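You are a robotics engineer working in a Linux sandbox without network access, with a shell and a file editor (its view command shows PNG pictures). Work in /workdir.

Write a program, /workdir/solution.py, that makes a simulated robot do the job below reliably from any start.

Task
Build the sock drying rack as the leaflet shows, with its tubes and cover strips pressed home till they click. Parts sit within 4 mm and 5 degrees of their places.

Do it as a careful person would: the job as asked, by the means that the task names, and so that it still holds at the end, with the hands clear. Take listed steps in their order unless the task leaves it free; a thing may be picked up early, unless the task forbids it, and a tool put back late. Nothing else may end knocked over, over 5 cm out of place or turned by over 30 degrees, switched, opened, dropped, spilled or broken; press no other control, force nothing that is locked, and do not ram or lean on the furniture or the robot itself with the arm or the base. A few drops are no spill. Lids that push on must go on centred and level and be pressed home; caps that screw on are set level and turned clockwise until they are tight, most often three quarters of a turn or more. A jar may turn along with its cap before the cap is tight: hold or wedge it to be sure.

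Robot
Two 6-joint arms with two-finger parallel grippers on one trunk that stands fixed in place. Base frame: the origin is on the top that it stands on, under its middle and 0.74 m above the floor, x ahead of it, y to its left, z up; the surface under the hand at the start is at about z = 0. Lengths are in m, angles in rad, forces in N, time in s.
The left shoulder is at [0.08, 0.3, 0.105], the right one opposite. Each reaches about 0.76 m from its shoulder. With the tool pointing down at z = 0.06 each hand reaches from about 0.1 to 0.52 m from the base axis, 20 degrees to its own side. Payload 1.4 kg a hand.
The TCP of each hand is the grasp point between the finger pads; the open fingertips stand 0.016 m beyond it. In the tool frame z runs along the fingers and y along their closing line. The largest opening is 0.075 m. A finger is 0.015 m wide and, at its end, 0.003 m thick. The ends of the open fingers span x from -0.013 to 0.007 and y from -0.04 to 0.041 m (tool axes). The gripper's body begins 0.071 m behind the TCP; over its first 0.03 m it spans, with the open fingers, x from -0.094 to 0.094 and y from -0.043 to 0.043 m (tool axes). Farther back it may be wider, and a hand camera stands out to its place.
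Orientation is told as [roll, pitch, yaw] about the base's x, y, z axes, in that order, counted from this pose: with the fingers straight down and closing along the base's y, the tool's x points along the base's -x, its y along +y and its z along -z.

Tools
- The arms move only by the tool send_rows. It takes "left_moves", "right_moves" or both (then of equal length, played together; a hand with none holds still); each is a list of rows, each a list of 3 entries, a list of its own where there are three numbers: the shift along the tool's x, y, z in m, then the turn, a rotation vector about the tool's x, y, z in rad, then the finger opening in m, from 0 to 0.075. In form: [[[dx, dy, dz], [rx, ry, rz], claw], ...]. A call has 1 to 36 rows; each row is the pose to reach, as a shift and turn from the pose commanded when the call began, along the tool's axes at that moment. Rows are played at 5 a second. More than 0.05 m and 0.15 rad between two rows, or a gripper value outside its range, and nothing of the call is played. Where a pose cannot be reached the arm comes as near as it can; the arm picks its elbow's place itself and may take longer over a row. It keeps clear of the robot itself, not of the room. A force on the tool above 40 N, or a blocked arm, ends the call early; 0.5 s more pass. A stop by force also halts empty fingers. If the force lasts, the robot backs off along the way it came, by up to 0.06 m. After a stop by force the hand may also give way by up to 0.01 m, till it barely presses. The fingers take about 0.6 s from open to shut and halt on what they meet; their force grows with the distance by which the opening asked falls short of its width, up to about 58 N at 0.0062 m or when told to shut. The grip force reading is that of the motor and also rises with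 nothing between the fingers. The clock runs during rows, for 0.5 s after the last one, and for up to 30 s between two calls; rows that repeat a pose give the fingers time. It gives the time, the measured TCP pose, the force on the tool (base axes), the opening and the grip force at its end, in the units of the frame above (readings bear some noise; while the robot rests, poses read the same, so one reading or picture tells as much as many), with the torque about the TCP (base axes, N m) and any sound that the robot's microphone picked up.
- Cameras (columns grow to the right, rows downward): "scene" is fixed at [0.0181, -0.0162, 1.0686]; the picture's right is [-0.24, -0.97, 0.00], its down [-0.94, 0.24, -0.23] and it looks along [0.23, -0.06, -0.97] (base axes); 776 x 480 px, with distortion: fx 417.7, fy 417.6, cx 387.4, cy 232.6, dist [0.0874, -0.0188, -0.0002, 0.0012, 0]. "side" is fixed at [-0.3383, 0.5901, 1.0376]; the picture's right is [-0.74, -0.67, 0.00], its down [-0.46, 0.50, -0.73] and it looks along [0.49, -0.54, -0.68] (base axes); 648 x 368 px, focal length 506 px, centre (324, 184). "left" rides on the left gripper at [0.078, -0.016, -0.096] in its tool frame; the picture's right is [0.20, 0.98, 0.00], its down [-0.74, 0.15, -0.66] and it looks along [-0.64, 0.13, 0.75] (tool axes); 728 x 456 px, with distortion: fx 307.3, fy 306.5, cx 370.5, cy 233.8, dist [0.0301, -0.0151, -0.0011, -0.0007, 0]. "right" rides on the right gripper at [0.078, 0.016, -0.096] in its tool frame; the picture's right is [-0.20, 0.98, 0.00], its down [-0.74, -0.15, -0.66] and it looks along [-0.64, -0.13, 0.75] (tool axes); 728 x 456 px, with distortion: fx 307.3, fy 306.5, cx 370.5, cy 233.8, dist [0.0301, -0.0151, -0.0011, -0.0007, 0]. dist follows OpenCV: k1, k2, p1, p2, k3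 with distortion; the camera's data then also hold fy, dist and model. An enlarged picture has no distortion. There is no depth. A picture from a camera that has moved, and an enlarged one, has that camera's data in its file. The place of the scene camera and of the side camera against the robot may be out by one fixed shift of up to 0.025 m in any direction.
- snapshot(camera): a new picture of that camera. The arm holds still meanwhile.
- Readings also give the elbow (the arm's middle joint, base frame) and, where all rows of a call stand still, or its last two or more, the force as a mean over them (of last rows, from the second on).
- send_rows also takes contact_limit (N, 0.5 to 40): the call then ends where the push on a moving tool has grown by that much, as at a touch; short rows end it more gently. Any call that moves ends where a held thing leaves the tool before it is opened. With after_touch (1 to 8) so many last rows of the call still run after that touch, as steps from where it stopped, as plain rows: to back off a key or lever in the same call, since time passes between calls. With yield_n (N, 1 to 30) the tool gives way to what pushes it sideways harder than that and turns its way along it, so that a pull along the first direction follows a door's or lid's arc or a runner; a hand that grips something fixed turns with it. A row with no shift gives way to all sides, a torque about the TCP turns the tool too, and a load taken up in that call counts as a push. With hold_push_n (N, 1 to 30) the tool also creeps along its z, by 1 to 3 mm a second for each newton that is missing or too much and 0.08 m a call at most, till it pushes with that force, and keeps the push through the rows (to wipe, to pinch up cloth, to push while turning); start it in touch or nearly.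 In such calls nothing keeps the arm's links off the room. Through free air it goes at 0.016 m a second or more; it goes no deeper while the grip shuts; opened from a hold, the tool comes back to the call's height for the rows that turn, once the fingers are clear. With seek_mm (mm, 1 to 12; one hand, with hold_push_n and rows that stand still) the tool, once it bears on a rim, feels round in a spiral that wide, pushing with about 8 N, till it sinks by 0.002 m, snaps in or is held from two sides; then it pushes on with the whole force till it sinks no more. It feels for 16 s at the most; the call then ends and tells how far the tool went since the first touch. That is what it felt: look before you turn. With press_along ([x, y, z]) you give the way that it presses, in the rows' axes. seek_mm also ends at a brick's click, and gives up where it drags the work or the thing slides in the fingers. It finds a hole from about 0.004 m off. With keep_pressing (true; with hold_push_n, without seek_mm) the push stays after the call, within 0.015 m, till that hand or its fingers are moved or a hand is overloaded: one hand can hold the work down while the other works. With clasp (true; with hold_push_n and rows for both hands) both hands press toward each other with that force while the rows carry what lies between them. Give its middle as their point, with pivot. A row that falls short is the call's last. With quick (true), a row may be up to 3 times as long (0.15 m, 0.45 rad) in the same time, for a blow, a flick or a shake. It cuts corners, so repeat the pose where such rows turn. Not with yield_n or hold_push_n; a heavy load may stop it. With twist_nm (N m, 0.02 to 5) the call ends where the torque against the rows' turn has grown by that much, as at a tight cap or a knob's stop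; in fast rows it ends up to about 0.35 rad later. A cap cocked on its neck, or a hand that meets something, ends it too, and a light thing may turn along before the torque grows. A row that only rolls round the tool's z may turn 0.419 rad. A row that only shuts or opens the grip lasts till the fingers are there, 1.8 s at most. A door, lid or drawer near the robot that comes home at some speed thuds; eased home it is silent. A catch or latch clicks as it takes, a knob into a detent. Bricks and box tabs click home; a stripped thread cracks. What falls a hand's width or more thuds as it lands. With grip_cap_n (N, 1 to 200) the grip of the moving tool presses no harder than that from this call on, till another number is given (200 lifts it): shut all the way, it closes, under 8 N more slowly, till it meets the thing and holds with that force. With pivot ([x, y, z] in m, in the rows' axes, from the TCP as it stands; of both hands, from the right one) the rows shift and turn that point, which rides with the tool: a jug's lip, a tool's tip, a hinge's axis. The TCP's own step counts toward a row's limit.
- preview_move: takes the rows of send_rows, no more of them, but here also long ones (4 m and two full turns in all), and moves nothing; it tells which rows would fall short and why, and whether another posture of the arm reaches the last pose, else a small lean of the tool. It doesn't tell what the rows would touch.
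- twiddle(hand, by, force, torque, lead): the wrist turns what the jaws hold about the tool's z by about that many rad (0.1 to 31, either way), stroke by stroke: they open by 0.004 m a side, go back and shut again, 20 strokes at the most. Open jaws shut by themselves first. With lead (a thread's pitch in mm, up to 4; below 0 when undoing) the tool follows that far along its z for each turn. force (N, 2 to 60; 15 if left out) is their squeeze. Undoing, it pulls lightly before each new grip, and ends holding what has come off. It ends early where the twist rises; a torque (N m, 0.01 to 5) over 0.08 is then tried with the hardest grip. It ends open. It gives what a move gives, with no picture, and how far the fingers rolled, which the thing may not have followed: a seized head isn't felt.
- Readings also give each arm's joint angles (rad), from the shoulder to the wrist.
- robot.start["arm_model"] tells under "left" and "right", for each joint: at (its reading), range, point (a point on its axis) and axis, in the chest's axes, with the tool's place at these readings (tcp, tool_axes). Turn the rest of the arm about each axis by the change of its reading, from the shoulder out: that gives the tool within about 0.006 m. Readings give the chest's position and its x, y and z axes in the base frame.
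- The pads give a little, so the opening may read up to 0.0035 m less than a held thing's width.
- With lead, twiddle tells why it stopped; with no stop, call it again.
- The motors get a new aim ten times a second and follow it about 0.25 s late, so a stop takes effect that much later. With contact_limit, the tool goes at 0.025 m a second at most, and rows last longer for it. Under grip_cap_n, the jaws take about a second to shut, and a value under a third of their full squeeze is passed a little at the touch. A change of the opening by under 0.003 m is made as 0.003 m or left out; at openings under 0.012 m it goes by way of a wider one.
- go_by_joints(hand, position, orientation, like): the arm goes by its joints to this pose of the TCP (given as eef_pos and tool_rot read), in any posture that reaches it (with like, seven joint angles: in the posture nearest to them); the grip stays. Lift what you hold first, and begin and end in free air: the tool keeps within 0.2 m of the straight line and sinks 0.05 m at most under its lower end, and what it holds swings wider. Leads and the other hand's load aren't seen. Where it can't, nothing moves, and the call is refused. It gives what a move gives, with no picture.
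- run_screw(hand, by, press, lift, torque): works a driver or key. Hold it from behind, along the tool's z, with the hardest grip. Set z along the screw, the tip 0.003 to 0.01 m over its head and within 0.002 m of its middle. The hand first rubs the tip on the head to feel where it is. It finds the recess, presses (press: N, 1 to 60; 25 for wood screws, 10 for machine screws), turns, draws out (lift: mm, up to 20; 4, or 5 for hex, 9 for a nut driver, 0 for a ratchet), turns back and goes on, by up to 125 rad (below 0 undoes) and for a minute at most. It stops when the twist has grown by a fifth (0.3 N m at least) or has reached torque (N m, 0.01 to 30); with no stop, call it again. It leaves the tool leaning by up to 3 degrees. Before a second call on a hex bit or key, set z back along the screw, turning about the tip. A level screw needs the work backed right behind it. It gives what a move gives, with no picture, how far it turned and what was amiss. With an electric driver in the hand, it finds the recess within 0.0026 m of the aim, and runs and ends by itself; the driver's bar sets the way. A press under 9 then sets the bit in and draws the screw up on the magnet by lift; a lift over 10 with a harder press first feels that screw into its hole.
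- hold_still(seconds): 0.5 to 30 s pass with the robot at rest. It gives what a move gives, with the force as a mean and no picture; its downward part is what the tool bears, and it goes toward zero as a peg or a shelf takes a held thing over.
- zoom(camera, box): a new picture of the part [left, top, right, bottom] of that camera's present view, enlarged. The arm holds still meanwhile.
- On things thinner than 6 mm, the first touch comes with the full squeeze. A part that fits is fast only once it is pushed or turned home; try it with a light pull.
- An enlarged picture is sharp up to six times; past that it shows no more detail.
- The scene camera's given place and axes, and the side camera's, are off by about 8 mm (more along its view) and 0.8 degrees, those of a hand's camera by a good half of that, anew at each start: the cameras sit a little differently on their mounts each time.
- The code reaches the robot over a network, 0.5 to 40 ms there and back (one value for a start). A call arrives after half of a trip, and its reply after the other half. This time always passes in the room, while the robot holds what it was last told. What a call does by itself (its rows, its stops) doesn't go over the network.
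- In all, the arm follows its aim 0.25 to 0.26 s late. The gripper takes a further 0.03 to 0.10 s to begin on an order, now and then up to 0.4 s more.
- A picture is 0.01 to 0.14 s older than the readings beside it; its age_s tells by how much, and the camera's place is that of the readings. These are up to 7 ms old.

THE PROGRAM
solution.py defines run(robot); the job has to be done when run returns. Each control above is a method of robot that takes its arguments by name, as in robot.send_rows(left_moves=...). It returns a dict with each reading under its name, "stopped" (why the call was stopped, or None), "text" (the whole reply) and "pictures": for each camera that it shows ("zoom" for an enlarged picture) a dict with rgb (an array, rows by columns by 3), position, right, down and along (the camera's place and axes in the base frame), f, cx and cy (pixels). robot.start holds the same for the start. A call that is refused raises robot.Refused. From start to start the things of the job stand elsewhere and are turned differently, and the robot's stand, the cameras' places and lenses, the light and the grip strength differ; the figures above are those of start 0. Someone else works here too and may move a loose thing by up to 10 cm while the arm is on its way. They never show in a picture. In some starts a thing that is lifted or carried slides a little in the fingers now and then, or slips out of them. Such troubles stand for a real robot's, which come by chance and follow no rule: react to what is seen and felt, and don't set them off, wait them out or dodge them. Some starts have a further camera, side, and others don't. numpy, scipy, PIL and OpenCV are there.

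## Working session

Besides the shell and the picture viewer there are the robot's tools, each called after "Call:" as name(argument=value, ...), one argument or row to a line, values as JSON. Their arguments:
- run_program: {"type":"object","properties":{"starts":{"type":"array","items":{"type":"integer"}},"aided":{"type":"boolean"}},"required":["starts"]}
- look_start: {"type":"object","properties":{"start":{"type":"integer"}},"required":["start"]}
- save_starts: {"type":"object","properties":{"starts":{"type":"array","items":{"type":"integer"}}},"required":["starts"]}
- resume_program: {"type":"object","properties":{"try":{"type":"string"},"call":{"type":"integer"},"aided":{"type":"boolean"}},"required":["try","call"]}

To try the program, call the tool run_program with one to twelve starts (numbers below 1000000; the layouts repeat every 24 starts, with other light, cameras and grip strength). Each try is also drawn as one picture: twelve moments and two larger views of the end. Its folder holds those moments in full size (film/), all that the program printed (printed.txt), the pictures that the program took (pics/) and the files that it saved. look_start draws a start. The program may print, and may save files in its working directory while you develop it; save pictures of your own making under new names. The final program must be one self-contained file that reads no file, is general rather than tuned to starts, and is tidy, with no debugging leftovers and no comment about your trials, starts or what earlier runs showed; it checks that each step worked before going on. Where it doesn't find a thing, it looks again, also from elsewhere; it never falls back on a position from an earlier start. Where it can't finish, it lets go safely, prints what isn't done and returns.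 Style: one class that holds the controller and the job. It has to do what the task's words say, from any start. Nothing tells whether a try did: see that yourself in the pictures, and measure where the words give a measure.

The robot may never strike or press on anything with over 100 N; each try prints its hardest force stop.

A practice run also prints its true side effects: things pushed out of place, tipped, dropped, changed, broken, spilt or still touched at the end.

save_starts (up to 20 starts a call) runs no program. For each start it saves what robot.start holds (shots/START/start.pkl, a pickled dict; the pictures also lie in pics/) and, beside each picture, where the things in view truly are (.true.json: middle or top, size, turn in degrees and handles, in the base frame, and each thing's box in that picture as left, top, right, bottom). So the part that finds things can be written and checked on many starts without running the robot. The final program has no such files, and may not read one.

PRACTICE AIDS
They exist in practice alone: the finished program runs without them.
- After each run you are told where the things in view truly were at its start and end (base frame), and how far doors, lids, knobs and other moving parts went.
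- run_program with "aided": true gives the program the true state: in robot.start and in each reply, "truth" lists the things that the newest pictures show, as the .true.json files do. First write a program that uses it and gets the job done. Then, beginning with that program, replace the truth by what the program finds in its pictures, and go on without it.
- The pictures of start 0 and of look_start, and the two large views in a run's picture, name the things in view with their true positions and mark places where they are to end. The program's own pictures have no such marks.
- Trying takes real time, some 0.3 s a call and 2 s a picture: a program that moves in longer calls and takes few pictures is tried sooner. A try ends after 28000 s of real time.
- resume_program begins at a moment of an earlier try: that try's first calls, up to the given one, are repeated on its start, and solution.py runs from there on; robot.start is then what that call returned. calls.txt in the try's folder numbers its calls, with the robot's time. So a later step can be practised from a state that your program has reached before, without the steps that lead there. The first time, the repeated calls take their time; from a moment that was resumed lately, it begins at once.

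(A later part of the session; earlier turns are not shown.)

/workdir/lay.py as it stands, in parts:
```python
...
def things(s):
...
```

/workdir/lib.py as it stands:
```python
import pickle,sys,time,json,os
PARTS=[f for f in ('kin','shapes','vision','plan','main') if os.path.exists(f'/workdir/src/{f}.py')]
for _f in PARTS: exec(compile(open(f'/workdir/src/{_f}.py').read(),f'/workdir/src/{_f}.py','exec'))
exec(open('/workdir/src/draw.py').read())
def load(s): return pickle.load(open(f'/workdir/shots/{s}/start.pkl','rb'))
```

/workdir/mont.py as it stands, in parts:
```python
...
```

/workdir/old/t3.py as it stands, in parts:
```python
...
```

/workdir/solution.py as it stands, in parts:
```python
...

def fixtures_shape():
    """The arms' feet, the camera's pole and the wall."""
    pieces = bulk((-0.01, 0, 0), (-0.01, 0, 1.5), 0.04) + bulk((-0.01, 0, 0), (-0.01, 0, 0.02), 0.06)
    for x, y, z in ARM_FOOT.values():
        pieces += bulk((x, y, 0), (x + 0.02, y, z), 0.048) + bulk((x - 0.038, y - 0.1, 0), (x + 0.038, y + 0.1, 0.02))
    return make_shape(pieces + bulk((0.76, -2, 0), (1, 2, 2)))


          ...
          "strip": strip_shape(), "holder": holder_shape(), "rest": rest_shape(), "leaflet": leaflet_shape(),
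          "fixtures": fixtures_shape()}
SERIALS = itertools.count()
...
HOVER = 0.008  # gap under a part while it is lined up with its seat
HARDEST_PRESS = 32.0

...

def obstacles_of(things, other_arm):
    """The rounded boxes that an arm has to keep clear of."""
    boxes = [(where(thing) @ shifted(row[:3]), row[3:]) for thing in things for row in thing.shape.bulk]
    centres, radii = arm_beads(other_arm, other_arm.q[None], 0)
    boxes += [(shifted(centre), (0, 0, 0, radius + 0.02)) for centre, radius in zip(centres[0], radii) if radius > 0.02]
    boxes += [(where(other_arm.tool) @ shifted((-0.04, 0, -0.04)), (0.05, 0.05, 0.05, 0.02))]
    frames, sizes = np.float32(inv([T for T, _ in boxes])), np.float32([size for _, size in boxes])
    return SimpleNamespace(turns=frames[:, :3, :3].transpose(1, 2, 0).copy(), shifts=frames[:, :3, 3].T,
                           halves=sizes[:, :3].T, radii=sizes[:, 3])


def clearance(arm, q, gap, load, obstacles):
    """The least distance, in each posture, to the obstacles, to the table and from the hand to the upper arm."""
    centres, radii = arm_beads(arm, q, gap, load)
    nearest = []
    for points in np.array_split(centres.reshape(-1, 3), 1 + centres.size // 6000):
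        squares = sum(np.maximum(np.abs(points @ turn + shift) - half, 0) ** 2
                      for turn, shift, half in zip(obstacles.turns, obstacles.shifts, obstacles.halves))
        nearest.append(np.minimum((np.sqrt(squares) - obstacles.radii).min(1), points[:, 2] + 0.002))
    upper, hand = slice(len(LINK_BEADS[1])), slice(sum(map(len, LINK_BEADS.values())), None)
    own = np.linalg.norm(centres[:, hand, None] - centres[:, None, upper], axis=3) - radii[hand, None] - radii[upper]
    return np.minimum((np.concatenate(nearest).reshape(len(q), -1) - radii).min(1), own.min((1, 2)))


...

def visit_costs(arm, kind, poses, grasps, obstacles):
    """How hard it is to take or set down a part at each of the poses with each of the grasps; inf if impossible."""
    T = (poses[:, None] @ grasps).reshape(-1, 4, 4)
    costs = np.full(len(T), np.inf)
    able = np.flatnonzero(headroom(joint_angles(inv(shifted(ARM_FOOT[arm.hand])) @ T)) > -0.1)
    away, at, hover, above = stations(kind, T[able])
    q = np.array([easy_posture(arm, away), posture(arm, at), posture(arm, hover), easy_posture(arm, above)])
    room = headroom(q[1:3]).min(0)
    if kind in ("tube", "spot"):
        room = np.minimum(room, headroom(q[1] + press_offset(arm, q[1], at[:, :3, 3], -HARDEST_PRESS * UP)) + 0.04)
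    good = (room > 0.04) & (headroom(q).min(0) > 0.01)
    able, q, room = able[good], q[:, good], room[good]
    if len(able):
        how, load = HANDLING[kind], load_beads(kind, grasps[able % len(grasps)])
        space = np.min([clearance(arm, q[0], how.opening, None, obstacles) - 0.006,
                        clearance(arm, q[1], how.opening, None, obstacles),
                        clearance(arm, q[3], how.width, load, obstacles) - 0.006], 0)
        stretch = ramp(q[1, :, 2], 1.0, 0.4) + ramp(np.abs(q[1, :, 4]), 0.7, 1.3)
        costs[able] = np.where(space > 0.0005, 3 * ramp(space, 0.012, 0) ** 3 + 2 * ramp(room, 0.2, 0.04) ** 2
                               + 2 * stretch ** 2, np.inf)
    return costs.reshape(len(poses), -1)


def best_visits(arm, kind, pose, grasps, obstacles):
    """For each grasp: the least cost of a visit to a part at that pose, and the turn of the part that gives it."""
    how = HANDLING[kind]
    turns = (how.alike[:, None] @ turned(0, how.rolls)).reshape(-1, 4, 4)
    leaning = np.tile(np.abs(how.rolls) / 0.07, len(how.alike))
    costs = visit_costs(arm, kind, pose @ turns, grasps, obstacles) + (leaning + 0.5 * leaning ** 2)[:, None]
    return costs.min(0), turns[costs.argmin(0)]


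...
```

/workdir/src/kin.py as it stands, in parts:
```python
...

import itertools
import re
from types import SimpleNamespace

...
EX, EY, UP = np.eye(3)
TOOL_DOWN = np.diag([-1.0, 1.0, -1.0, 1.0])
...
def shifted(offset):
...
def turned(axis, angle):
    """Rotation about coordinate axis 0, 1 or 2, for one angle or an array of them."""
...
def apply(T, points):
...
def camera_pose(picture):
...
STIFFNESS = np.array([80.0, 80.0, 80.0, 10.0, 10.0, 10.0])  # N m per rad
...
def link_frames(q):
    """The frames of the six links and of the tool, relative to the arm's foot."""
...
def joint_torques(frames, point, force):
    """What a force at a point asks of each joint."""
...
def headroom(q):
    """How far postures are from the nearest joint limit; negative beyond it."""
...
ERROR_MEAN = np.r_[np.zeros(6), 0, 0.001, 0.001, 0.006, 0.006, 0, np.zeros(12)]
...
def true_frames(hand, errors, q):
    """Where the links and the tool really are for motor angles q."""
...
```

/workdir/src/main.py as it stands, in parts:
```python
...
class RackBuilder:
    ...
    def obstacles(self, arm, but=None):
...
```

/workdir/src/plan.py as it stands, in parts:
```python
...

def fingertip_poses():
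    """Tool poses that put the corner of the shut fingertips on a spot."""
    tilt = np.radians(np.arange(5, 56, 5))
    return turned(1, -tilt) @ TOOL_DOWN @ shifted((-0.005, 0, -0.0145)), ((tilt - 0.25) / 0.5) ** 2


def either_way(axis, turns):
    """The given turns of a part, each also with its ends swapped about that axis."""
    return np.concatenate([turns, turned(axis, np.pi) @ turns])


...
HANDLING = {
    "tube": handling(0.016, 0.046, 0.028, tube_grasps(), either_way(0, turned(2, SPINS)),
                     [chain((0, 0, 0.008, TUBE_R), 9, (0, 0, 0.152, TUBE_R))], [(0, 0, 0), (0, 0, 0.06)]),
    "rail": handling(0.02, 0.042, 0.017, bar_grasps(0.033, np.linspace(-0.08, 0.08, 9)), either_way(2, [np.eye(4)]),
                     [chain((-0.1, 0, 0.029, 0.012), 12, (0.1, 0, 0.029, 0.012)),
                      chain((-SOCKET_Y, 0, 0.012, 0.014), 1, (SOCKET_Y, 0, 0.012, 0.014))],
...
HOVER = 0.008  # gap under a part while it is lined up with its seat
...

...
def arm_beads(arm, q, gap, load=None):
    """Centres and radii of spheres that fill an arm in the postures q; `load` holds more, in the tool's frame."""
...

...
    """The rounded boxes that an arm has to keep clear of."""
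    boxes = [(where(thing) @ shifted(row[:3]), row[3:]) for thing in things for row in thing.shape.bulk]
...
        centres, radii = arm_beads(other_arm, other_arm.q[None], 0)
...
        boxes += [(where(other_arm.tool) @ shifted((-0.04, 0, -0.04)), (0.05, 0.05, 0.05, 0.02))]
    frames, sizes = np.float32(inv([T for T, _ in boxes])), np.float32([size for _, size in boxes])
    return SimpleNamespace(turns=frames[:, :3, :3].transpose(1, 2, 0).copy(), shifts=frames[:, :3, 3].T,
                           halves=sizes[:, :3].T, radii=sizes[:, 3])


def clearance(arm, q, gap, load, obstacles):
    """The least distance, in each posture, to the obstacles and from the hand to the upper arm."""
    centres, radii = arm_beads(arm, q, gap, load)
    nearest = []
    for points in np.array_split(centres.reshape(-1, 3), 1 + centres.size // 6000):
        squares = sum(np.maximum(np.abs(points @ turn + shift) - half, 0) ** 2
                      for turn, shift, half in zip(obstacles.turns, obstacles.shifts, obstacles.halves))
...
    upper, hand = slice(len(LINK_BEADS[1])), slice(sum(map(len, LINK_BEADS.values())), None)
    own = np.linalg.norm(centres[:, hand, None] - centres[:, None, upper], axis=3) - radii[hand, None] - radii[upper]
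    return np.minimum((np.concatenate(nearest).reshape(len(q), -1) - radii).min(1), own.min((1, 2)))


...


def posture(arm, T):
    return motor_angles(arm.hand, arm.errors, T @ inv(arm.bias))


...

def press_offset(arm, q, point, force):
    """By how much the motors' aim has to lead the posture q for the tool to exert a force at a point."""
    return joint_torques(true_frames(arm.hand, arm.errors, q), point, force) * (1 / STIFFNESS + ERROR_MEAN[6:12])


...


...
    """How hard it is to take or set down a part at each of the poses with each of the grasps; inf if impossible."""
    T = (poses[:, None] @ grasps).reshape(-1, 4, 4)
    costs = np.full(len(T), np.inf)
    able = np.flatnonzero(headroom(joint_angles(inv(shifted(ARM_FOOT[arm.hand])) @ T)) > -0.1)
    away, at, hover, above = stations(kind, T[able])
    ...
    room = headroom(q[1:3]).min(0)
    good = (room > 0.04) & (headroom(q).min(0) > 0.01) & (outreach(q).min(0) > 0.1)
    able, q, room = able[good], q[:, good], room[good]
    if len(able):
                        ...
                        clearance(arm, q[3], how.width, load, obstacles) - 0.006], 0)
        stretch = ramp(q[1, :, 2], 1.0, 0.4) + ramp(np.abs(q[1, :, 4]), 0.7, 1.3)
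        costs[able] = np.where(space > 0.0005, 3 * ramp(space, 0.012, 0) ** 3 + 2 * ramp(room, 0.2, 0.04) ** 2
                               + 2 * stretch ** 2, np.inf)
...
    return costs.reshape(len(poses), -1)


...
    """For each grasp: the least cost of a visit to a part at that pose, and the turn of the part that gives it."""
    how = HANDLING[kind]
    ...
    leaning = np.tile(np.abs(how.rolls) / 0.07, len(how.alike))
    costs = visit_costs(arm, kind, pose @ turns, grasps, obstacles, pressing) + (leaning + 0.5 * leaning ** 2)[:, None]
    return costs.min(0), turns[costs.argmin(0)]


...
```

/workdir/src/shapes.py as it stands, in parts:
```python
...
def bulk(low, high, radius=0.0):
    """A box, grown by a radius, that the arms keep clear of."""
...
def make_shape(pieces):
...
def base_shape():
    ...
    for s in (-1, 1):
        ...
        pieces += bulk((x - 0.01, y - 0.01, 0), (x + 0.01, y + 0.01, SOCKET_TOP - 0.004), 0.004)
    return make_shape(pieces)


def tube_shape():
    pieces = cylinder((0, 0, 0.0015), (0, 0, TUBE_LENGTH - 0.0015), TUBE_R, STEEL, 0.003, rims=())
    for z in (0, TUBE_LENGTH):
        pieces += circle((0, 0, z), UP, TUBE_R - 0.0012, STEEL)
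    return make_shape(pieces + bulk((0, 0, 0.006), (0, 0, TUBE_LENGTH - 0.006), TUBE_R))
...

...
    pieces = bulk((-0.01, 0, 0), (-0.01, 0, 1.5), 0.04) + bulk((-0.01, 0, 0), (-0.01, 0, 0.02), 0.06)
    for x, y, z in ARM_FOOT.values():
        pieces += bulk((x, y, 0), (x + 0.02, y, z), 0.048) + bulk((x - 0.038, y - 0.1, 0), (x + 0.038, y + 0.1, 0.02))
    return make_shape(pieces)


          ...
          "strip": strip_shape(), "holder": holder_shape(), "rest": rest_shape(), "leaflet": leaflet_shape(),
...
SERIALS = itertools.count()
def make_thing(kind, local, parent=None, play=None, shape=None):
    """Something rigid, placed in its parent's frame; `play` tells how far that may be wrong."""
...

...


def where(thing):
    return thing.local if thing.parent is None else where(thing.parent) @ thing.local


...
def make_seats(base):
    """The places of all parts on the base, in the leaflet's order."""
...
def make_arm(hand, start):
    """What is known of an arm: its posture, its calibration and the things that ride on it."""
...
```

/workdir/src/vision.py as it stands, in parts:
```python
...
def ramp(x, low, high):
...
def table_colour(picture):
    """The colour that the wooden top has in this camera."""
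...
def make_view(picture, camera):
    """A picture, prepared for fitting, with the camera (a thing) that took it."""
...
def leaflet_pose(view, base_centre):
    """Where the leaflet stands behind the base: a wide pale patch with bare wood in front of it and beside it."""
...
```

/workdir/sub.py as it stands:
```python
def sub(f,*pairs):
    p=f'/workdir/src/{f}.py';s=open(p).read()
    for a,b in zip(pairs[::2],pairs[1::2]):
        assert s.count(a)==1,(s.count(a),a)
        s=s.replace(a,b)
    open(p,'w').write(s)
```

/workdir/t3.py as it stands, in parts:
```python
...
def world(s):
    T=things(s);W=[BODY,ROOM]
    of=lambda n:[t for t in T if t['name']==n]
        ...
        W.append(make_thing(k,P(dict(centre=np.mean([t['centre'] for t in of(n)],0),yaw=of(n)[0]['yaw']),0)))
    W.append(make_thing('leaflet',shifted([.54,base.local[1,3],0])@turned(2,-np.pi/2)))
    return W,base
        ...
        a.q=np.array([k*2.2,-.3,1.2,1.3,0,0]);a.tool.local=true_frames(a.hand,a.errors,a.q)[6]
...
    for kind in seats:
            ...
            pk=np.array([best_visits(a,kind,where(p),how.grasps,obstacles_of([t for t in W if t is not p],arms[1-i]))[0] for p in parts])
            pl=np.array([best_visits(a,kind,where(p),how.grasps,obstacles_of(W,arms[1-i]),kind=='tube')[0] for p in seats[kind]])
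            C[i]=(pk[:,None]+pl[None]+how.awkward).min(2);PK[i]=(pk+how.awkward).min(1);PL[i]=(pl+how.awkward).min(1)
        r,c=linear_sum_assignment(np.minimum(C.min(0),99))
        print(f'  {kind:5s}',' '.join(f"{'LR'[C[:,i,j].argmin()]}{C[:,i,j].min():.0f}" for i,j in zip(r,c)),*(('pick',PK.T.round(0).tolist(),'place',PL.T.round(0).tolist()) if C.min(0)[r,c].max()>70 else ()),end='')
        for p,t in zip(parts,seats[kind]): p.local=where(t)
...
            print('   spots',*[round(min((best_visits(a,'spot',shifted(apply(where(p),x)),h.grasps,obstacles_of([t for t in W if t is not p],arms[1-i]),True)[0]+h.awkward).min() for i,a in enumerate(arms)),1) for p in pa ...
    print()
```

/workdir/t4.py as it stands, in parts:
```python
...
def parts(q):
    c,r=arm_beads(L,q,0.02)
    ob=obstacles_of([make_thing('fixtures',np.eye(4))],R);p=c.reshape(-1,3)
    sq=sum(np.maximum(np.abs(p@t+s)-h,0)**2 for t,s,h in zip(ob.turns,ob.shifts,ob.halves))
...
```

View /workdir/v/a.png

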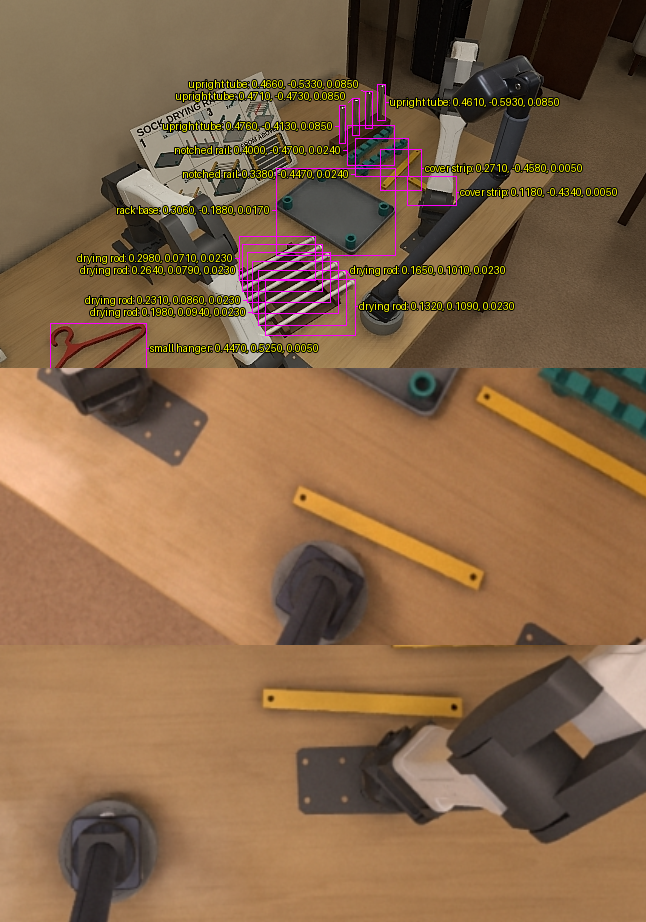

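```bash
cd /workdir && python3 - <<'E'
from sub import sub
sub('kin','import itertools\n','import itertools\nimport re\n')
sub('shapes','''def fixtures_shape():
    """The arms' feet, the camera's pole and the wall."""''','''def body_shape():
    """The arms' feet and the camera's pole."""''',
'''    return make_shape(pieces + bulk((0.76, -2, 0), (1, 2, 2)))
''','''    return make_shape(pieces)


def room_shape():
    """The table and the wall behind it."""
    return make_shape(bulk((-2, -2, -1), (2, 2, -0.002)) + bulk((0.76, -2, 0), (1, 2, 2)))
''','"fixtures": fixtures_shape()}','"body": body_shape(), "room": room_shape()}',
'''def where(thing):''','''BODY, ROOM = make_thing("body", np.eye(4)), make_thing("room", np.eye(4))


def where(thing):''',
'bulk((x - 0.038, y - 0.1, 0), (x + 0.038, y + 0.1, 0.02))','bulk((x - 0.038, y - 0.1, 0), (x + 0.038, y + 0.1, 0.02))')
sub('plan','''def obstacles_of(things, other_arm):''','''def obstacles_of(things, other_arm=None):''',
'''    centres, radii = arm_beads(other_arm, other_arm.q[None], 0)
    boxes += [(shifted(centre), (0, 0, 0, radius + 0.02)) for centre, radius in zip(centres[0], radii) if radius > 0.02]
    boxes += [(where(other_arm.tool) @ shifted((-0.04, 0, -0.04)), (0.05, 0.05, 0.05, 0.02))]
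''','''    if other_arm:
        centres, radii = arm_beads(other_arm, other_arm.q[None], 0)
        boxes += [(shifted(centre), (0, 0, 0, r + 0.02)) for centre, r in zip(centres[0], radii) if r > 0.02]
        boxes += [(where(other_arm.tool) @ shifted((-0.04, 0, -0.04)), (0.05, 0.05, 0.05, 0.02))]
''',
'to the obstacles, to the table and from','to the obstacles and from',
'nearest.append(np.minimum((np.sqrt(squares) - obstacles.radii).min(1), points[:, 2] + 0.002))','nearest.append((np.sqrt(squares) - obstacles.radii).min(1))',
'''def posture(arm, T):''','''def outreach(q):
    """How far the wrist stands out from the arm's upright axis; near it, the arm's yaw is ill defined."""
    wrist = link_frames(q)[..., 4, :, 3]
    return wrist[..., 0] * np.cos(q[..., 0]) + wrist[..., 1] * np.sin(q[..., 0])


def posture(arm, T):''',
'''def visit_costs(''','''def press_costs(arm, q):
    """How hard it is to press down from the postures q; inf where the robot would not take such an aim."""
    lead = press_offset(arm, q, true_frames(arm.hand, arm.errors, q)[:, 6, :3, 3], -PRESSES[-1] * UP)
    taken = (headroom(q + lead) > 0) & (clearance(arm, q + lead, 0.02, None, obstacles_of([BODY])) > 0.03)
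    return np.where(taken & (outreach(q + lead) > 0.07), (np.abs(lead[:, 3:]).max(1) / 0.35) ** 2, np.inf)


def visit_costs(''',
'''    if kind in ("tube", "spot"):
        room = np.minimum(room, headroom(q[1] + press_offset(arm, q[1], at[:, :3, 3], -HARDEST_PRESS * UP)) + 0.04)
''','',
'''(headroom(q).min(0) > 0.01)
''','''(headroom(q).min(0) > 0.01) & (outreach(q).min(0) > 0.1)
''',
'''                               + 2 * stretch ** 2, np.inf)
''','''                               + 2 * stretch ** 2, np.inf)
        if pressing:
            costs[able] += np.minimum(press_costs(arm, q[1]), np.inf if kind == "spot" else 8)
''',
'def visit_costs(arm, kind, poses, grasps, obstacles):','def visit_costs(arm, kind, poses, grasps, obstacles, pressing):',
'def best_visits(arm, kind, pose, grasps, obstacles):','def best_visits(arm, kind, pose, grasps, obstacles, pressing=False):',
'pose @ turns, grasps, obstacles)','pose @ turns, grasps, obstacles, pressing)',
'HARDEST_PRESS = 32.0','PRESSES = (14, 22, 28, 34)  # N, tried in turn till a part clicks')
s=open('t3.py').read()
s=s.replace("[make_thing('fixtures',np.eye(4))]","[BODY,ROOM]").replace("obstacles_of(W,arms[1-i]))[0]","obstacles_of(W,arms[1-i]),kind=='tube')[0]")
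s=s.replace("""        for p,t in zip(parts,seats[kind]): p.local=where(t)
""","""        for p,t in zip(parts,seats[kind]): p.local=where(t)
        if kind in('tube','strip'):
            h=HANDLING['spot']
            print('   spots',*[round(min((best_visits(a,'spot',shifted(apply(where(p),x)),h.grasps,obstacles_of([t for t in W if t is not p],arms[1-i]),True)[0]+h.awkward).min() for i,a in enumerate(arms)),1) for p in parts for x in ([(0,0,.16)] if kind=='tube' else [(k,0,.01) for k in(-.08,0,.08)])],end='')
""").replace("else ()))","else ()),end='')").replace("print('layout',s)","print(s,end='')").replace("print('  time',round(time.time()-t0,1))","print()").replace(">7 else",">70 else").replace(":.1f}",":.0f}")
open('t3.py','w').write(s)
E
(python3 t3.py $(seq 0 11) > /tmp/a.txt & python3 t3.py $(seq 12 23) > /tmp/b.txt; wait; cat /tmp/a.txt /tmp/b.txt | tr -s ' ')
```

```text
0 tube R8 R0 R0 R0 spots 0.2 0.2 0.2 inf rail R3 R1 rod L0 R0 L0 L0 L0 L0 strip R3 R5 spots 0.6 0.5 0.5 0.6 2.7 inf
1 tube L0 L0 L1 R0 spots 0.2 0.5 0.4 0.1 rail L5 L1 rod L1 L0 L1 L1 L1 L1 strip L3 L8 spots 0.6 0.8 1.0 inf 2.3 0.5
2 tube R0 R1 R0 R0 spots 0.1 0.4 0.4 0.2 rail R1 R0 rod L0 L0 L0 L0 L0 L1 strip R2 R2 spots 0.5 0.5 2.8 0.9 0.6 0.5
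3 tube R0 R8 R0 R0 spots 0.1 0.2 inf 0.1 rail R0 R0 rod R1 R1 R1 L1 L1 L1 strip R2 R2 spots 0.5 0.5 0.5 inf 1.1 0.5
4 tube L1 R1 R1 R0 spots 1.1 0.2 0.2 0.2 rail L1 R1 rod L0 L0 L0 L0 L0 L0 strip R2 L2 spots 1.7 1.0 0.6 0.5 0.5 0.6
5 tube R9 R0 R0 R0 spots 0.1 0.2 inf 0.1 rail R1 R0 rod R1 R1 R1 R1 R1 R1 strip R2 R2 spots 0.5 0.5 0.5 inf 3.2 0.5
6 tube R0 R0 R0 R0 spots 0.2 0.5 0.2 0.2 rail R0 R1 rod L1 L1 L1 L1 L1 L1 strip R1 Linf pick [[inf, 1.0], [inf, inf]] place [[1.0, 1.0], [inf, 0.0]] spots 0.5 0.6 1.1 0.6 0.5 0.5
7 tube R0 R1 R0 R0 spots 0.1 0.4 0.1 0.2 rail R1 R0 rod L0 L1 L0 L0 L0 L0 strip L2 R2 spots 0.5 0.5 0.9 0.5 0.5 0.6
8 tube L1 R1 R0 R0 spots 0.3 0.2 0.2 0.5 rail L1 R1 rod L0 L0 L0 L0 L0 L0 strip L2 R2 spots 6.6 0.5 0.5 0.5 0.6 1.0
9 tube R0 R0 R0 R0 spots 0.2 0.2 0.2 0.2 rail R0 R1 rod L0 L0 L0 L0 L0 L0 strip R2 R2 spots 0.6 0.6 0.5 0.8 0.5 0.5
10 tube R8 R0 R1 R3 spots inf 0.1 0.3 0.1 rail R0 R0 rod R0 R0 R0 R1 Linf Linf pick [[0.0, 0.0], [0.0, 0.0], [0.0, 0.0], [0.0, 1.0], [0.0, 1.0], [1.0, 1.0]] place [[inf, inf], [inf, 1.0], [inf, 0.0], [inf, 0.0], [inf, 0.0], [inf, 0.0]] strip R2 R2 spots inf 3.8 0.5 inf 0.5 0.5
11 tube R0 R0 R0 Linf pick [[inf, 0.0], [inf, 0.0], [inf, 0.0], [inf, 0.0]] place [[1.0, 0.0], [5.0, 0.0], [0.0, 0.0], [4.0, inf]] spots 0.2 0.1 0.3 inf rail R15 R1 rod L0 R0 L0 L0 L1 L1 strip R3 R5 spots 0.5 0.5 0.5 1.5 inf inf
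12 tube R0 R0 R0 R1 spots 0.2 0.2 0.1 0.2 rail R0 R0 rod R0 R0 R0 R0 R0 R0 strip R2 R1 spots 3.9 0.5 0.5 0.6 0.5 0.5
13 tube L0 L0 R0 R3 spots 0.2 inf 0.2 0.2 rail L3 L1 rod L0 L1 L1 L1 L1 L1 strip L3 Linf pick [[1.0, 1.0], [inf, inf]] place [[2.0, 3.0], [5.0, inf]] spots 1.5 inf inf 0.6 0.5 0.5
14 tube R8 R2 R0 R1 spots 0.2 0.2 inf 1.0 rail R7 R7 rod R1 L0 L0 L1 L1 R1 strip R10 Linf pick [[inf, 1.0], [inf, 1.0]] place [[inf, 8.0], [inf, inf]] spots 0.5 0.5 0.5 inf inf inf
15 tube R0 R0 R0 R1 spots 0.3 0.2 0.1 0.2 rail R0 R0 rod R0 R0 R0 R0 R0 R0 strip R1 R2 spots 3.3 0.5 0.5 0.5 0.5 0.5
16 tube L0 R1 R0 R0 spots 4.5 0.1 0.1 0.2 rail L1 R1 rod L0 L0 L0 L0 L1 L1 strip R3 L2 spots inf 2.3 0.5 0.5 0.5 0.6
17 tube R0 R0 R2 R0 spots 0.1 0.6 0.1 0.7 rail R4 R0 rod L0 L0 L0 L0 L0 L0 strip L2 R2 spots 0.5 0.6 1.4 0.5 0.6 1.4
18 tube R9 R0 R0 R1 spots 0.2 0.1 inf 0.1 rail R0 R0 rod R0 R0 R0 R0 R1 Linf pick [[0.0, 0.0], [0.0, 0.0], [0.0, 0.0], [0.0, 0.0], [0.0, 0.0], [0.0, 1.0]] place [[3.0, 1.0], [4.0, 0.0], [3.0, 0.0], [3.0, 0.0], [2.0, 0.0], [2.0, 0.0]] strip R2 R2 spots 1.8 0.5 0.5 inf 3.2 0.5
19 tube R0 R0 R8 R1 spots 0.2 0.2 0.2 1.9 rail R5 R2 rod L1 L1 L0 L0 L1 L1 strip R8 R5 spots 0.6 0.5 0.5 1.8 inf inf
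20 tube R0 R0 R0 R0 spots 0.1 0.2 0.1 0.2 rail R0 R4 rod L0 L1 L1 L1 L1 L1 strip R4 R6 spots 0.5 0.5 1.1 0.5 0.6 1.3
21 tube L0 L0 L1 R0 spots 0.1 0.3 0.6 0.2 rail Linf L1 pick [[inf, inf], [0.0, 0.0]] place [[1.0, 1.0], [3.0, 16.0]] rod L0 L1 L0 L1 L1 L1 strip R2 L7 spots 0.5 0.6 inf 1.1 0.9 0.6
22 tube L0 L1 R0 R0 spots 0.3 0.2 0.2 0.5 rail L0 R1 rod L0 L0 L0 L0 L0 L0 strip L4 R2 spots inf 0.5 0.5 0.5 0.6 1.0
23 tube R0 R1 R0 R0 spots 0.1 0.2 0.1 0.2 rail R2 L0 rod L0 L0 L0 L0 L0 L0 strip L2 R1 spots 0.5 0.5 0.7 0.5 0.5 0.5
```

```bash
cd /workdir && python3 - <<'E'
from sub import sub
sub('plan','(outreach(q).min(0) > 0.1)','(outreach(q).min(0) > LEAST_OUTREACH)','(outreach(q + lead) > 0.07)','(outreach(q + lead) > 0.7 * LEAST_OUTREACH)',
'PRESSES = (','LEAST_OUTREACH = 0.045\nPRESSES = (',
'ramp(np.abs(q[1, :, 4]), 0.7, 1.3)','ramp(np.abs(q[1, :, 4]), 0.7, 1.3) + ramp(outreach(q[1]), 0.13, 0.04)',
'-PRESSES[-1] * UP','-PRESSES[-2] * UP','obstacles_of([BODY])) > 0.03','obstacles_of([BODY])) > 0.025')
s=open('t3.py').read().replace("round(min((best","'%.0f'%(min((best").replace("enumerate(arms)),1) for p","enumerate(arms))) for p");open('t3.py','w').write(s)
E
(python3 t3.py 0 1 3 5 10 11 13 > /tmp/a.txt & python3 t3.py 14 16 18 19 21 22 > /tmp/b.txt; wait; cat /tmp/a.txt /tmp/b.txt | tr -s ' '); python3 - <<'E'
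import sys;sys.path.insert(0,'/workdir')
from lay import things
for s in (1,10,11,13,14,19,21): print(s,[(t['name'][-5:],t['centre'][:2],t['yaw']) for t in things(s) if t['name'][-4:] in('base','rail','trip','lder')])
E
```

```text
0 tube R2 R0 R0 R0 spots 0 0 0 2 rail R3 R1 rod L0 R0 L0 L0 L0 L0 strip R3 R5 spots 1 0 0 0 2 inf
1 tube L0 L0 L0 R0 spots 0 0 0 0 rail L5 L1 rod L1 L0 L1 L1 L1 L1 strip L3 L8 spots 0 1 1 3 1 0
3 tube R3 R0 R0 R0 spots 0 0 inf 0 rail R0 R0 rod R1 R1 R1 L1 L1 L1 strip R2 R2 spots 0 0 0 inf 0 0
5 tube R8 R0 R0 R0 spots 0 0 inf 0 rail R1 R0 rod R1 R1 R1 R1 R1 R1 strip R2 R2 spots 0 0 0 inf 1 0
10 tube R8 R0 R1 R3 spots inf 0 0 0 rail R0 R0 rod R0 R0 R0 R1 R1 Linf pick [[0.0, 0.0], [0.0, 0.0], [0.0, 0.0], [0.0, 1.0], [0.0, 1.0], [1.0, 1.0]] place [[inf, 2.0], [inf, 1.0], [inf, 0.0], [inf, 0.0], [inf, 0.0], [inf, 0.0]] strip R2 R2 spots inf 1 0 2 0 0
11 tube R9 R0 R0 R0 spots 0 0 0 inf rail R15 R1 rod L0 R0 L0 L0 L1 L1 strip R3 R5 spots 0 0 0 1 inf inf
13 tube L0 L0 R0 R2 spots 0 inf 0 0 rail L3 L1 rod L0 L1 L1 L1 L1 L1 strip L3 Linf pick [[1.0, 1.0], [inf, inf]] place [[2.0, 3.0], [5.0, inf]] spots 1 inf inf 0 0 0
14 tube R1 R8 R0 R0 spots 0 0 inf 1 rail R7 R7 rod R1 L0 L0 L1 L1 R1 strip R12 R10 spots 0 0 0 inf inf inf
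16 tube L0 R1 R0 R0 spots 1 0 0 0 rail L1 R1 rod L0 L0 L0 L0 L1 L1 strip R3 L2 spots inf 1 0 0 0 0
18 tube R8 R0 R0 R0 spots 0 0 inf 0 rail R0 R0 rod R0 R0 R0 R0 R1 R2 strip R2 R2 spots 1 0 0 inf 1 0
19 tube R1 R0 R0 R0 spots 0 0 0 1 rail R5 R2 rod L1 L1 L0 L0 L1 L1 strip R8 R5 spots 0 0 0 1 inf inf
21 tube L0 L0 L0 R0 spots 0 0 0 0 rail Linf L1 pick [[inf, inf], [0.0, 0.0]] place [[1.0, 1.0], [3.0, 16.0]] rod L0 L1 L0 L1 L1 L1 strip R2 L7 spots 0 0 1 1 1 1
22 tube L0 L0 R0 R0 spots 0 0 0 0 rail L0 R1 rod L0 L0 L0 L0 L0 L0 strip L4 R2 spots 2 0 0 0 0 1
1 [(' base', [0.359, 0.235], -174.0), (' rail', [0.314, -0.102], 0.0), (' rail', [0.368, -0.07], -5.0), ('strip', [0.137, -0.057], 29.0), ('strip', [0.254, -0.008], 9.0)]
10 [(' base', [0.243, -0.343], -91.0), (' rail', [0.055, -0.646], -8.0), (' rail', [0.276, -0.751], -177.0), ('strip', [0.123, -0.619], -7.0), ('strip', [0.223, -0.615], 5.0)]
11 [(' base', [0.278, -0.225], 177.0), (' rail', [0.405, -0.771], 115.0), (' rail', [0.303, -0.578], -4.0), ('strip', [0.204, -0.575], 2.0), ('strip', [0.099, -0.535], -146.0)]
13 [(' base', [0.309, 0.238], 6.0), (' rail', [0.326, -0.129], 1.0), (' rail', [0.112, -0.01], -173.0), ('strip', [0.193, -0.076], -8.0), ('strip', [0.626, -0.063], -177.0)]
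14 [(' base', [0.291, -0.327], 178.0), (' rail', [0.07, -0.579], 172.0), (' rail', [0.344, -0.742], 170.0), ('strip', [0.187, -0.67], -13.0), ('strip', [0.26, -0.622], 4.0)]
19 [(' base', [0.319, -0.243], 179.0), (' rail', [0.32, -0.477], 160.0), (' rail', [0.4, -0.57], 0.0), ('strip', [0.203, -0.485], -16.0), ('strip', [0.109, -0.493], 169.0)]
21 [(' base', [0.353, 0.172], 2.0), (' rail', [0.565, -0.106], -11.0), (' rail', [0.325, -0.118], -1.0), ('strip', [0.088, 0.002], 179.0), ('strip', [0.27, -0.109], 2.0), ('older', [0.412, -0.096], -90.0)]
```

```bash
cd /workdir && python3 - <<'E'
from sub import sub
import re
s=open('src/plan.py').read()
a=s.index('def press_offset');b=s.index('def visit_costs')
s=s[:a]+'''def press_offset(arm, q, point, force, slant=0.0):
    """By how much the motors' aim has to lead the posture q for the tool to press down at a point.
    With a slant, that share of the force goes outward, away from the arm's foot."""
    outward = turned(2, q[..., 0])[..., :3, 0]
    push = force * (slant * outward - UP)[..., None, :]
    return joint_torques(true_frames(arm.hand, arm.errors, q), point, push) * (1 / STIFFNESS + ERROR_MEAN[6:12])


def press_costs(arm, q):
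    """For each slant: how hard it is to press from the postures q; inf where the robot would not take such an aim."""
    tips, costs = true_frames(arm.hand, arm.errors, q)[:, 6, :3, 3], []
    for slant in SLANTS:
        aim = q + press_offset(arm, q, tips, PRESSES[-2], slant)
        taken = (headroom(aim) > 0) & (outreach(aim) > 0.7 * LEAST_OUTREACH)
        taken &= clearance(arm, aim, 0.02, None, obstacles_of([BODY])) > 0.025
        costs.append(np.where(taken, (np.abs(aim - q)[:, 3:].max(1) / 0.35) ** 2 + 15 * slant, np.inf))
    return np.array(costs)


'''+s[b:]
a=s.index('def fingertip_poses');b=s.index('def either_way')
s=s[:a]+'''def fingertip_poses():
    """Tool poses that put the lowest corner of the shut fingertips on a spot."""
    tilt, roll = (np.radians(grid.ravel()) for grid in np.meshgrid(np.arange(5, 56, 5), np.arange(-135, 181, 45)))
    corners = np.outer(0.0015 + 0.004 * np.cos(roll), EX) + 0.0145 * UP
    return turned(1, -tilt) @ TOOL_DOWN @ turned(2, roll) @ shifted(-corners), (tilt / 0.6) ** 2 + (roll / 3) ** 2


'''+s[b:]
open('src/plan.py','w').write(s)
sub('plan','press_costs(arm, q[1]), np.inf','press_costs(arm, q[1]).min(0), np.inf','PRESSES = (','SLANTS = (0, 0.07, 0.14, 0.21, 0.28)\nPRESSES = (')
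E
cat > t5.py <<'E'
from t3 import *
def why(s,kind,i,hand=1):
    W,base=world(s);d=load(s);arms=[make_arm(h,d) for h in('left','right')];seats=make_seats(base)
    for a,k in zip(arms,(1,-1)):
        a.q=np.array([k*2.2,-.3,1.2,1.3,0,0]);a.tool.local=true_frames(a.hand,a.errors,a.q)[6]
    for k in seats:
        if k==kind: break
        for p,t in zip([t for t in W if t.kind==k],seats[k]): p.local=where(t)
    arm=arms[hand];how=HANDLING[kind];ob=obstacles_of(W,arms[1-hand]);P=where(seats[kind][i]);print(s,kind,P[:3,3])
    c,turn=best_visits(arm,kind,P,how.grasps,ob,kind=='tube')
    for j in np.argsort(c)[:6]:
        g=how.grasps[j];T=P@turn[j]@g;q=posture(arm,T)
        print(' %.1f'%c[j],g[:3,3],np.degrees(np.arctan2(g[0,2],-g[2,2])).round(),'lean y',np.degrees(np.arcsin(T[2,1])).round(),q,outreach(q).round(3))
why(10,'rod',0);why(14,'strip',1);why(14,'rail',1);why(11,'strip',1)
E
python3 t5.py;(python3 t3.py 0 3 5 10 11 > /tmp/a.txt & python3 t3.py 13 14 18 19 > /tmp/b.txt; wait; cat /tmp/a.txt /tmp/b.txt | tr -s ' '| sed 's/pick.*\]\]//')
```

```text
10 rod [ 0.16 -0.34  0.18]
 0.7 [0.06 0.   0.01] 23.0 lean y 24.0 [-1.25 -0.83  2.12  1.32 -0.23  0.48] 0.082
 1.0 [0.06 0.   0.01] 30.0 lean y 12.0 [-0.73 -0.8   2.08  1.35  0.26  0.84] 0.084
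 1.4 [0.06 0.   0.01] 38.0 lean y 12.0 [-0.5  -0.85  2.12  1.37  0.48  1.04] 0.073
 1.4 [0.06 0.   0.01] 15.0 lean y 24.0 [-1.33 -0.71  2.07  1.4  -0.32  0.38] 0.103
 inf [-0.06  0.    0.01] -30.0 lean y 0.0 [-0.81 -0.39  2.08  1.85 -0.36  0.7 ] 0.141
 inf [-0.03  0.    0.01] -30.0 lean y 0.0 [-0.94 -0.3   2.02  1.85 -0.31  0.58] 0.164
14 strip [ 0.18 -0.32  0.19]
 9.4 [0.08 0.   0.02] 30.0 lean y 12.0 [-0.62 -0.71  1.98  1.4   0.32  0.97] 0.098
 9.7 [0.08 0.   0.02] 23.0 lean y 12.0 [-0.79 -0.64  1.94  1.42  0.15  0.83] 0.111
 9.8 [0.08 0.   0.02] 38.0 lean y 12.0 [-0.41 -0.75  2.02  1.41  0.53  1.14] 0.09
 14.3 [0.06 0.   0.02] 23.0 lean y 16.0 [-0.72 -0.74  1.98  1.43  0.13  0.91] 0.088
 14.4 [0.06 0.   0.02] 30.0 lean y 16.0 [-0.49 -0.79  2.01  1.43  0.35  1.1 ] 0.077
 15.5 [0.08 0.   0.02] 45.0 lean y 16.0 [-0.2  -0.81  2.08  1.44  0.73  1.35] 0.075
14 rail [ 0.18 -0.32  0.15]
 5.3 [0.08 0.   0.03] 30.0 lean y 8.0 [-0.56 -0.7   2.06  1.38  0.38  1.  ] 0.107
 5.6 [0.08 0.   0.03] 23.0 lean y 8.0 [-0.73 -0.64  2.02  1.39  0.21  0.87] 0.119
 5.8 [0.08 0.   0.03] 38.0 lean y 8.0 [-0.37 -0.73  2.1   1.4   0.57  1.17] 0.099
 9.2 [0.08 0.   0.03] 15.0 lean y 12.0 [-0.94 -0.61  2.01  1.4   0.    0.69] 0.125
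 9.6 [0.06 0.   0.03] 23.0 lean y 12.0 [-0.66 -0.73  2.06  1.41  0.2   0.95] 0.096
 9.9 [0.06 0.   0.03] 30.0 lean y 12.0 [-0.44 -0.78  2.09  1.42  0.4   1.14] 0.086
11 strip [ 0.17 -0.22  0.19]
 0.3 [0.06 0.   0.02] 38.0 lean y 0.0 [ 0.61 -0.6   1.96  1.33 -0.5  -0.79] 0.129
 1.0 [0.06 0.   0.02] 30.0 lean y 0.0 [ 0.73 -0.53  1.89  1.38 -0.36 -0.72] 0.143
 1.1 [0.08 0.   0.02] 38.0 lean y 0.0 [ 0.72 -0.57  1.96  1.25 -0.45 -0.68] 0.143
 1.3 [0.08 0.   0.02] 30.0 lean y 0.0 [ 0.82 -0.48  1.88  1.32 -0.33 -0.63] 0.158
 2.2 [0.04 0.   0.02] 38.0 lean y 0.0 [ 0.48 -0.62  1.96  1.43 -0.55 -0.93] 0.118
 2.2 [0.08 0.   0.02] 23.0 lean y 0.0 [ 0.9  -0.39  1.8   1.4  -0.22 -0.58] 0.175
0 tube R2 R0 R0 R0 spots 0 0 0 2 rail R3 R1 rod L0 R0 L0 L0 L0 L0 strip R3 R5 spots 1 1 1 1 2 4
3 tube R2 R0 R0 R0 spots 0 0 2 0 rail R0 R0 rod R1 R1 R1 L1 L1 L1 strip R2 R2 spots 1 1 1 6 1 1
5 tube R4 R0 R0 R0 spots 0 0 4 0 rail R1 R0 rod R1 R1 R1 R1 R1 R1 strip R2 R2 spots 1 1 1 inf 1 1
10 tube R3 R0 R1 R3 spots 2 0 0 0 rail R0 R0 rod R0 R0 R0 R1 R1 Linf  strip R2 R2 spots 3 1 1 1 1 1
11 tube R9 R0 R0 R0 spots 0 0 0 5 rail R15 R1 rod L0 R0 L0 L0 L1 L1 strip R3 R5 spots 1 1 1 1 3 inf
13 tube L0 L0 R0 R2 spots 0 3 0 0 rail L3 L1 rod L0 L1 L1 L1 L1 L1 strip L3 Linf  spots 1 3 7 1 1 1
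14 tube R4 R1 R0 R0 spots 0 0 3 1 rail R7 R7 rod R1 L0 L0 L1 L1 R1 strip R12 R10 spots 1 1 1 3 8 4
18 tube R4 R0 R0 R0 spots 0 0 3 0 rail R0 R0 rod R0 R0 R0 R0 R1 R2 strip R2 R2 spots 1 1 1 8 1 1
19 tube R1 R0 R0 R0 spots 0 0 0 1 rail R5 R2 rod L1 L1 L0 L0 L1 L1 strip R8 R5 spots 1 1 1 1 3 5
```

```bash
cd /workdir && cat > t6.py <<'E'
from t3 import *
def why(s,kind,near):
    W,base=world(s);d=load(s);arms=[make_arm(h,d) for h in('left','right')];seats=make_seats(base)
    for a,k in zip(arms,(1,-1)):
        a.q=np.array([k*2.2,-.3,1.2,1.3,0,0]);a.tool.local=true_frames(a.hand,a.errors,a.q)[6]
    for k in seats:
        if k==kind: break
        for p,t in zip([t for t in W if t.kind==k],seats[k]): p.local=where(t)
    part=min([t for t in W if t.kind==kind],key=lambda t:np.linalg.norm(t.local[:2,3]-near));print(s,kind,part.local[:2,3])
    how=HANDLING[kind]
    for i,arm in enumerate(arms):
      ob=obstacles_of([t for t in W if t is not part],arms[1-i]);out=[]
      for yaw in(0,10,20,30,40):
        for roll in(0,4,8,12,16,21,26):
            G=[shifted(how.grasps[:,:3,3])@turned(2,np.radians(a))@turned(0,np.radians(b))@shifted(-how.grasps[:,:3,3])@how.grasps for a in{yaw,-yaw} for b in {roll,-roll}]
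            G=np.concatenate(G);c=visit_costs(arm,kind,where(part)@how.alike,G,ob,False).min(0)
            if c.min()<9: g=G[c.argmin()];out.append(f'y{yaw} r{roll} c{c.min():.1f} x{g[0,3]:.2f}');break
      print('  ',arm.hand,out)
why(13,'strip',(.63,-.06));why(21,'rail',(.565,-.1));why(11,'rail',(.4,-.77));why(6,'strip',(.15,-.26))
E
python3 t6.py; python3 - <<'E'
import sys;sys.path.insert(0,'/workdir')
from lay import things
for s in (6,): print(s,[(t['name'][-5:],t['centre'][:2],t['yaw']) for t in things(s) if t['name'][-4:] in('base','rail','trip','lder')])
E
```

```text
13 strip [ 0.63 -0.06]
   left []
   right []
21 rail [ 0.56 -0.11]
   left []
   right []
11 rail [ 0.41 -0.77]
   left []
   right ['y0 r21 c0.1 x0.00', 'y10 r12 c0.3 x-0.04', 'y20 r4 c0.7 x0.04', 'y30 r0 c0.2 x0.00', 'y40 r0 c0.0 x-0.06']
6 strip [ 0.14 -0.27]
   left []
   right []
6 [(' base', [0.343, -0.128], -84.0), (' rail', [0.307, -0.474], 154.0), (' rail', [0.401, -0.427], 2.0), ('strip', [0.21, -0.42], 0.0), ('strip', [0.141, -0.274], 176.0)]
```

```bash
cd /workdir && python3 - <<'E'
import cv2,numpy as np,os
ims=[]
for s in (13,21):
    b=cv2.imread(f'/workdir/shots/{s}/pics/000_scene.png');ims.append(cv2.resize(b[20:330,150:600],None,fx=1.4,fy=1.4))
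cv2.imwrite('/workdir/v/a.png',np.hstack(ims))
E
python3 - <<'E'
import sys;sys.path.insert(0,'/workdir')
from lay import things
for s in (13,21): print(s,[(t['name'][-5:],t['centre'][:2],t['yaw'],t['size']) for t in things(s) if t['centre'][0]>.5])
E
```

```text
13 [('strip', [0.626, -0.063], -177.0, [0.02, 0.215, 0.01])]
21 [(' rail', [0.565, -0.106], -11.0, [0.027, 0.215, 0.047])]
```

View /workdir/v/a.png

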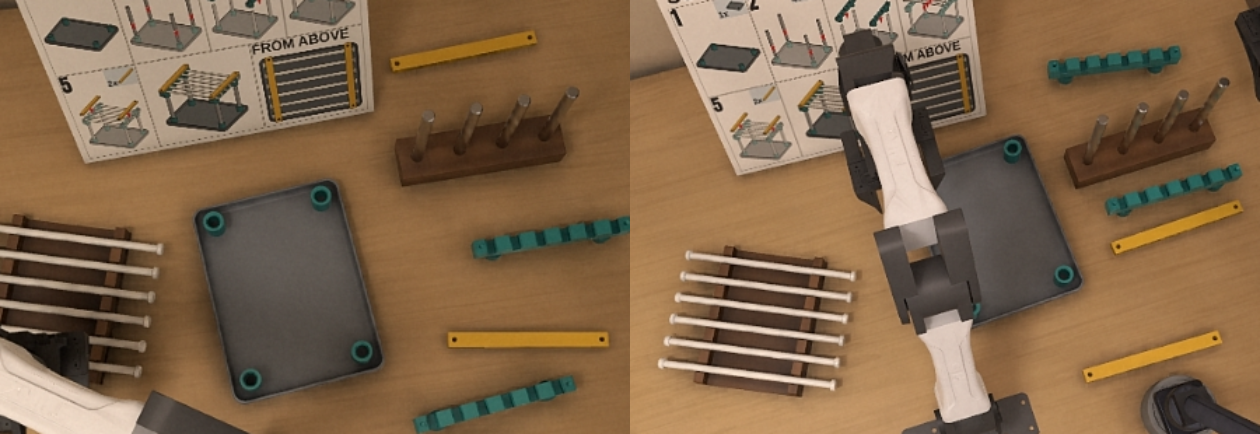

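```bash
cd /workdir && python3 - <<'E'
s=open('t3.py').read()
s=s.replace("    W.append(make_thing('leaflet',shifted([.54,base.local[1,3],0])@turned(2,-np.pi/2)))","    p=load(s)['pictures']['scene'];cam=make_thing('scene',camera_pose(p));cam.table=table_colour(p)\n    W.append(make_thing('leaflet',leaflet_pose(make_view(p,cam),base.local[:3,3])))")
open('t3.py','w').write(s)
E
python3 t6.py; python3 t3.py 13 21 | sed 's/pick.*\]\]//'
```

```text
13 strip [ 0.63 -0.06]
   left []
   right ['y20 r4 c1.8 x-0.08', 'y30 r0 c0.9 x-0.08', 'y40 r0 c0.7 x-0.06']
21 rail [ 0.56 -0.11]
   left ['y0 r26 c0.7 x0.06', 'y10 r21 c0.3 x0.00', 'y20 r12 c2.3 x-0.02', 'y30 r8 c0.9 x-0.04', 'y40 r0 c1.1 x-0.04']
   right ['y0 r0 c0.0 x0.06', 'y10 r0 c0.0 x-0.08', 'y20 r0 c0.0 x-0.08', 'y30 r0 c0.0 x-0.08', 'y40 r0 c0.0 x-0.08']
11 rail [ 0.41 -0.77]
   left []
   right ['y0 r21 c0.1 x0.00', 'y10 r12 c0.3 x-0.04', 'y20 r4 c0.7 x0.04', 'y30 r0 c0.2 x0.00', 'y40 r0 c0.0 x-0.06']
6 strip [ 0.14 -0.27]
   left []
   right []
13  tube  L0 L0 R0 R2   spots 0 3 0 0  rail  L3 L1  rod   L0 L1 L1 L1 L1 L1  strip L3 Linf    spots 1 3 7 1 1 1
21  tube  L0 L0 L0 R0   spots 0 0 1 0  rail  R1 L3  rod   L0 L1 L0 L1 L1 L1  strip R2 L7   spots 1 1 1 1 1 1
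```

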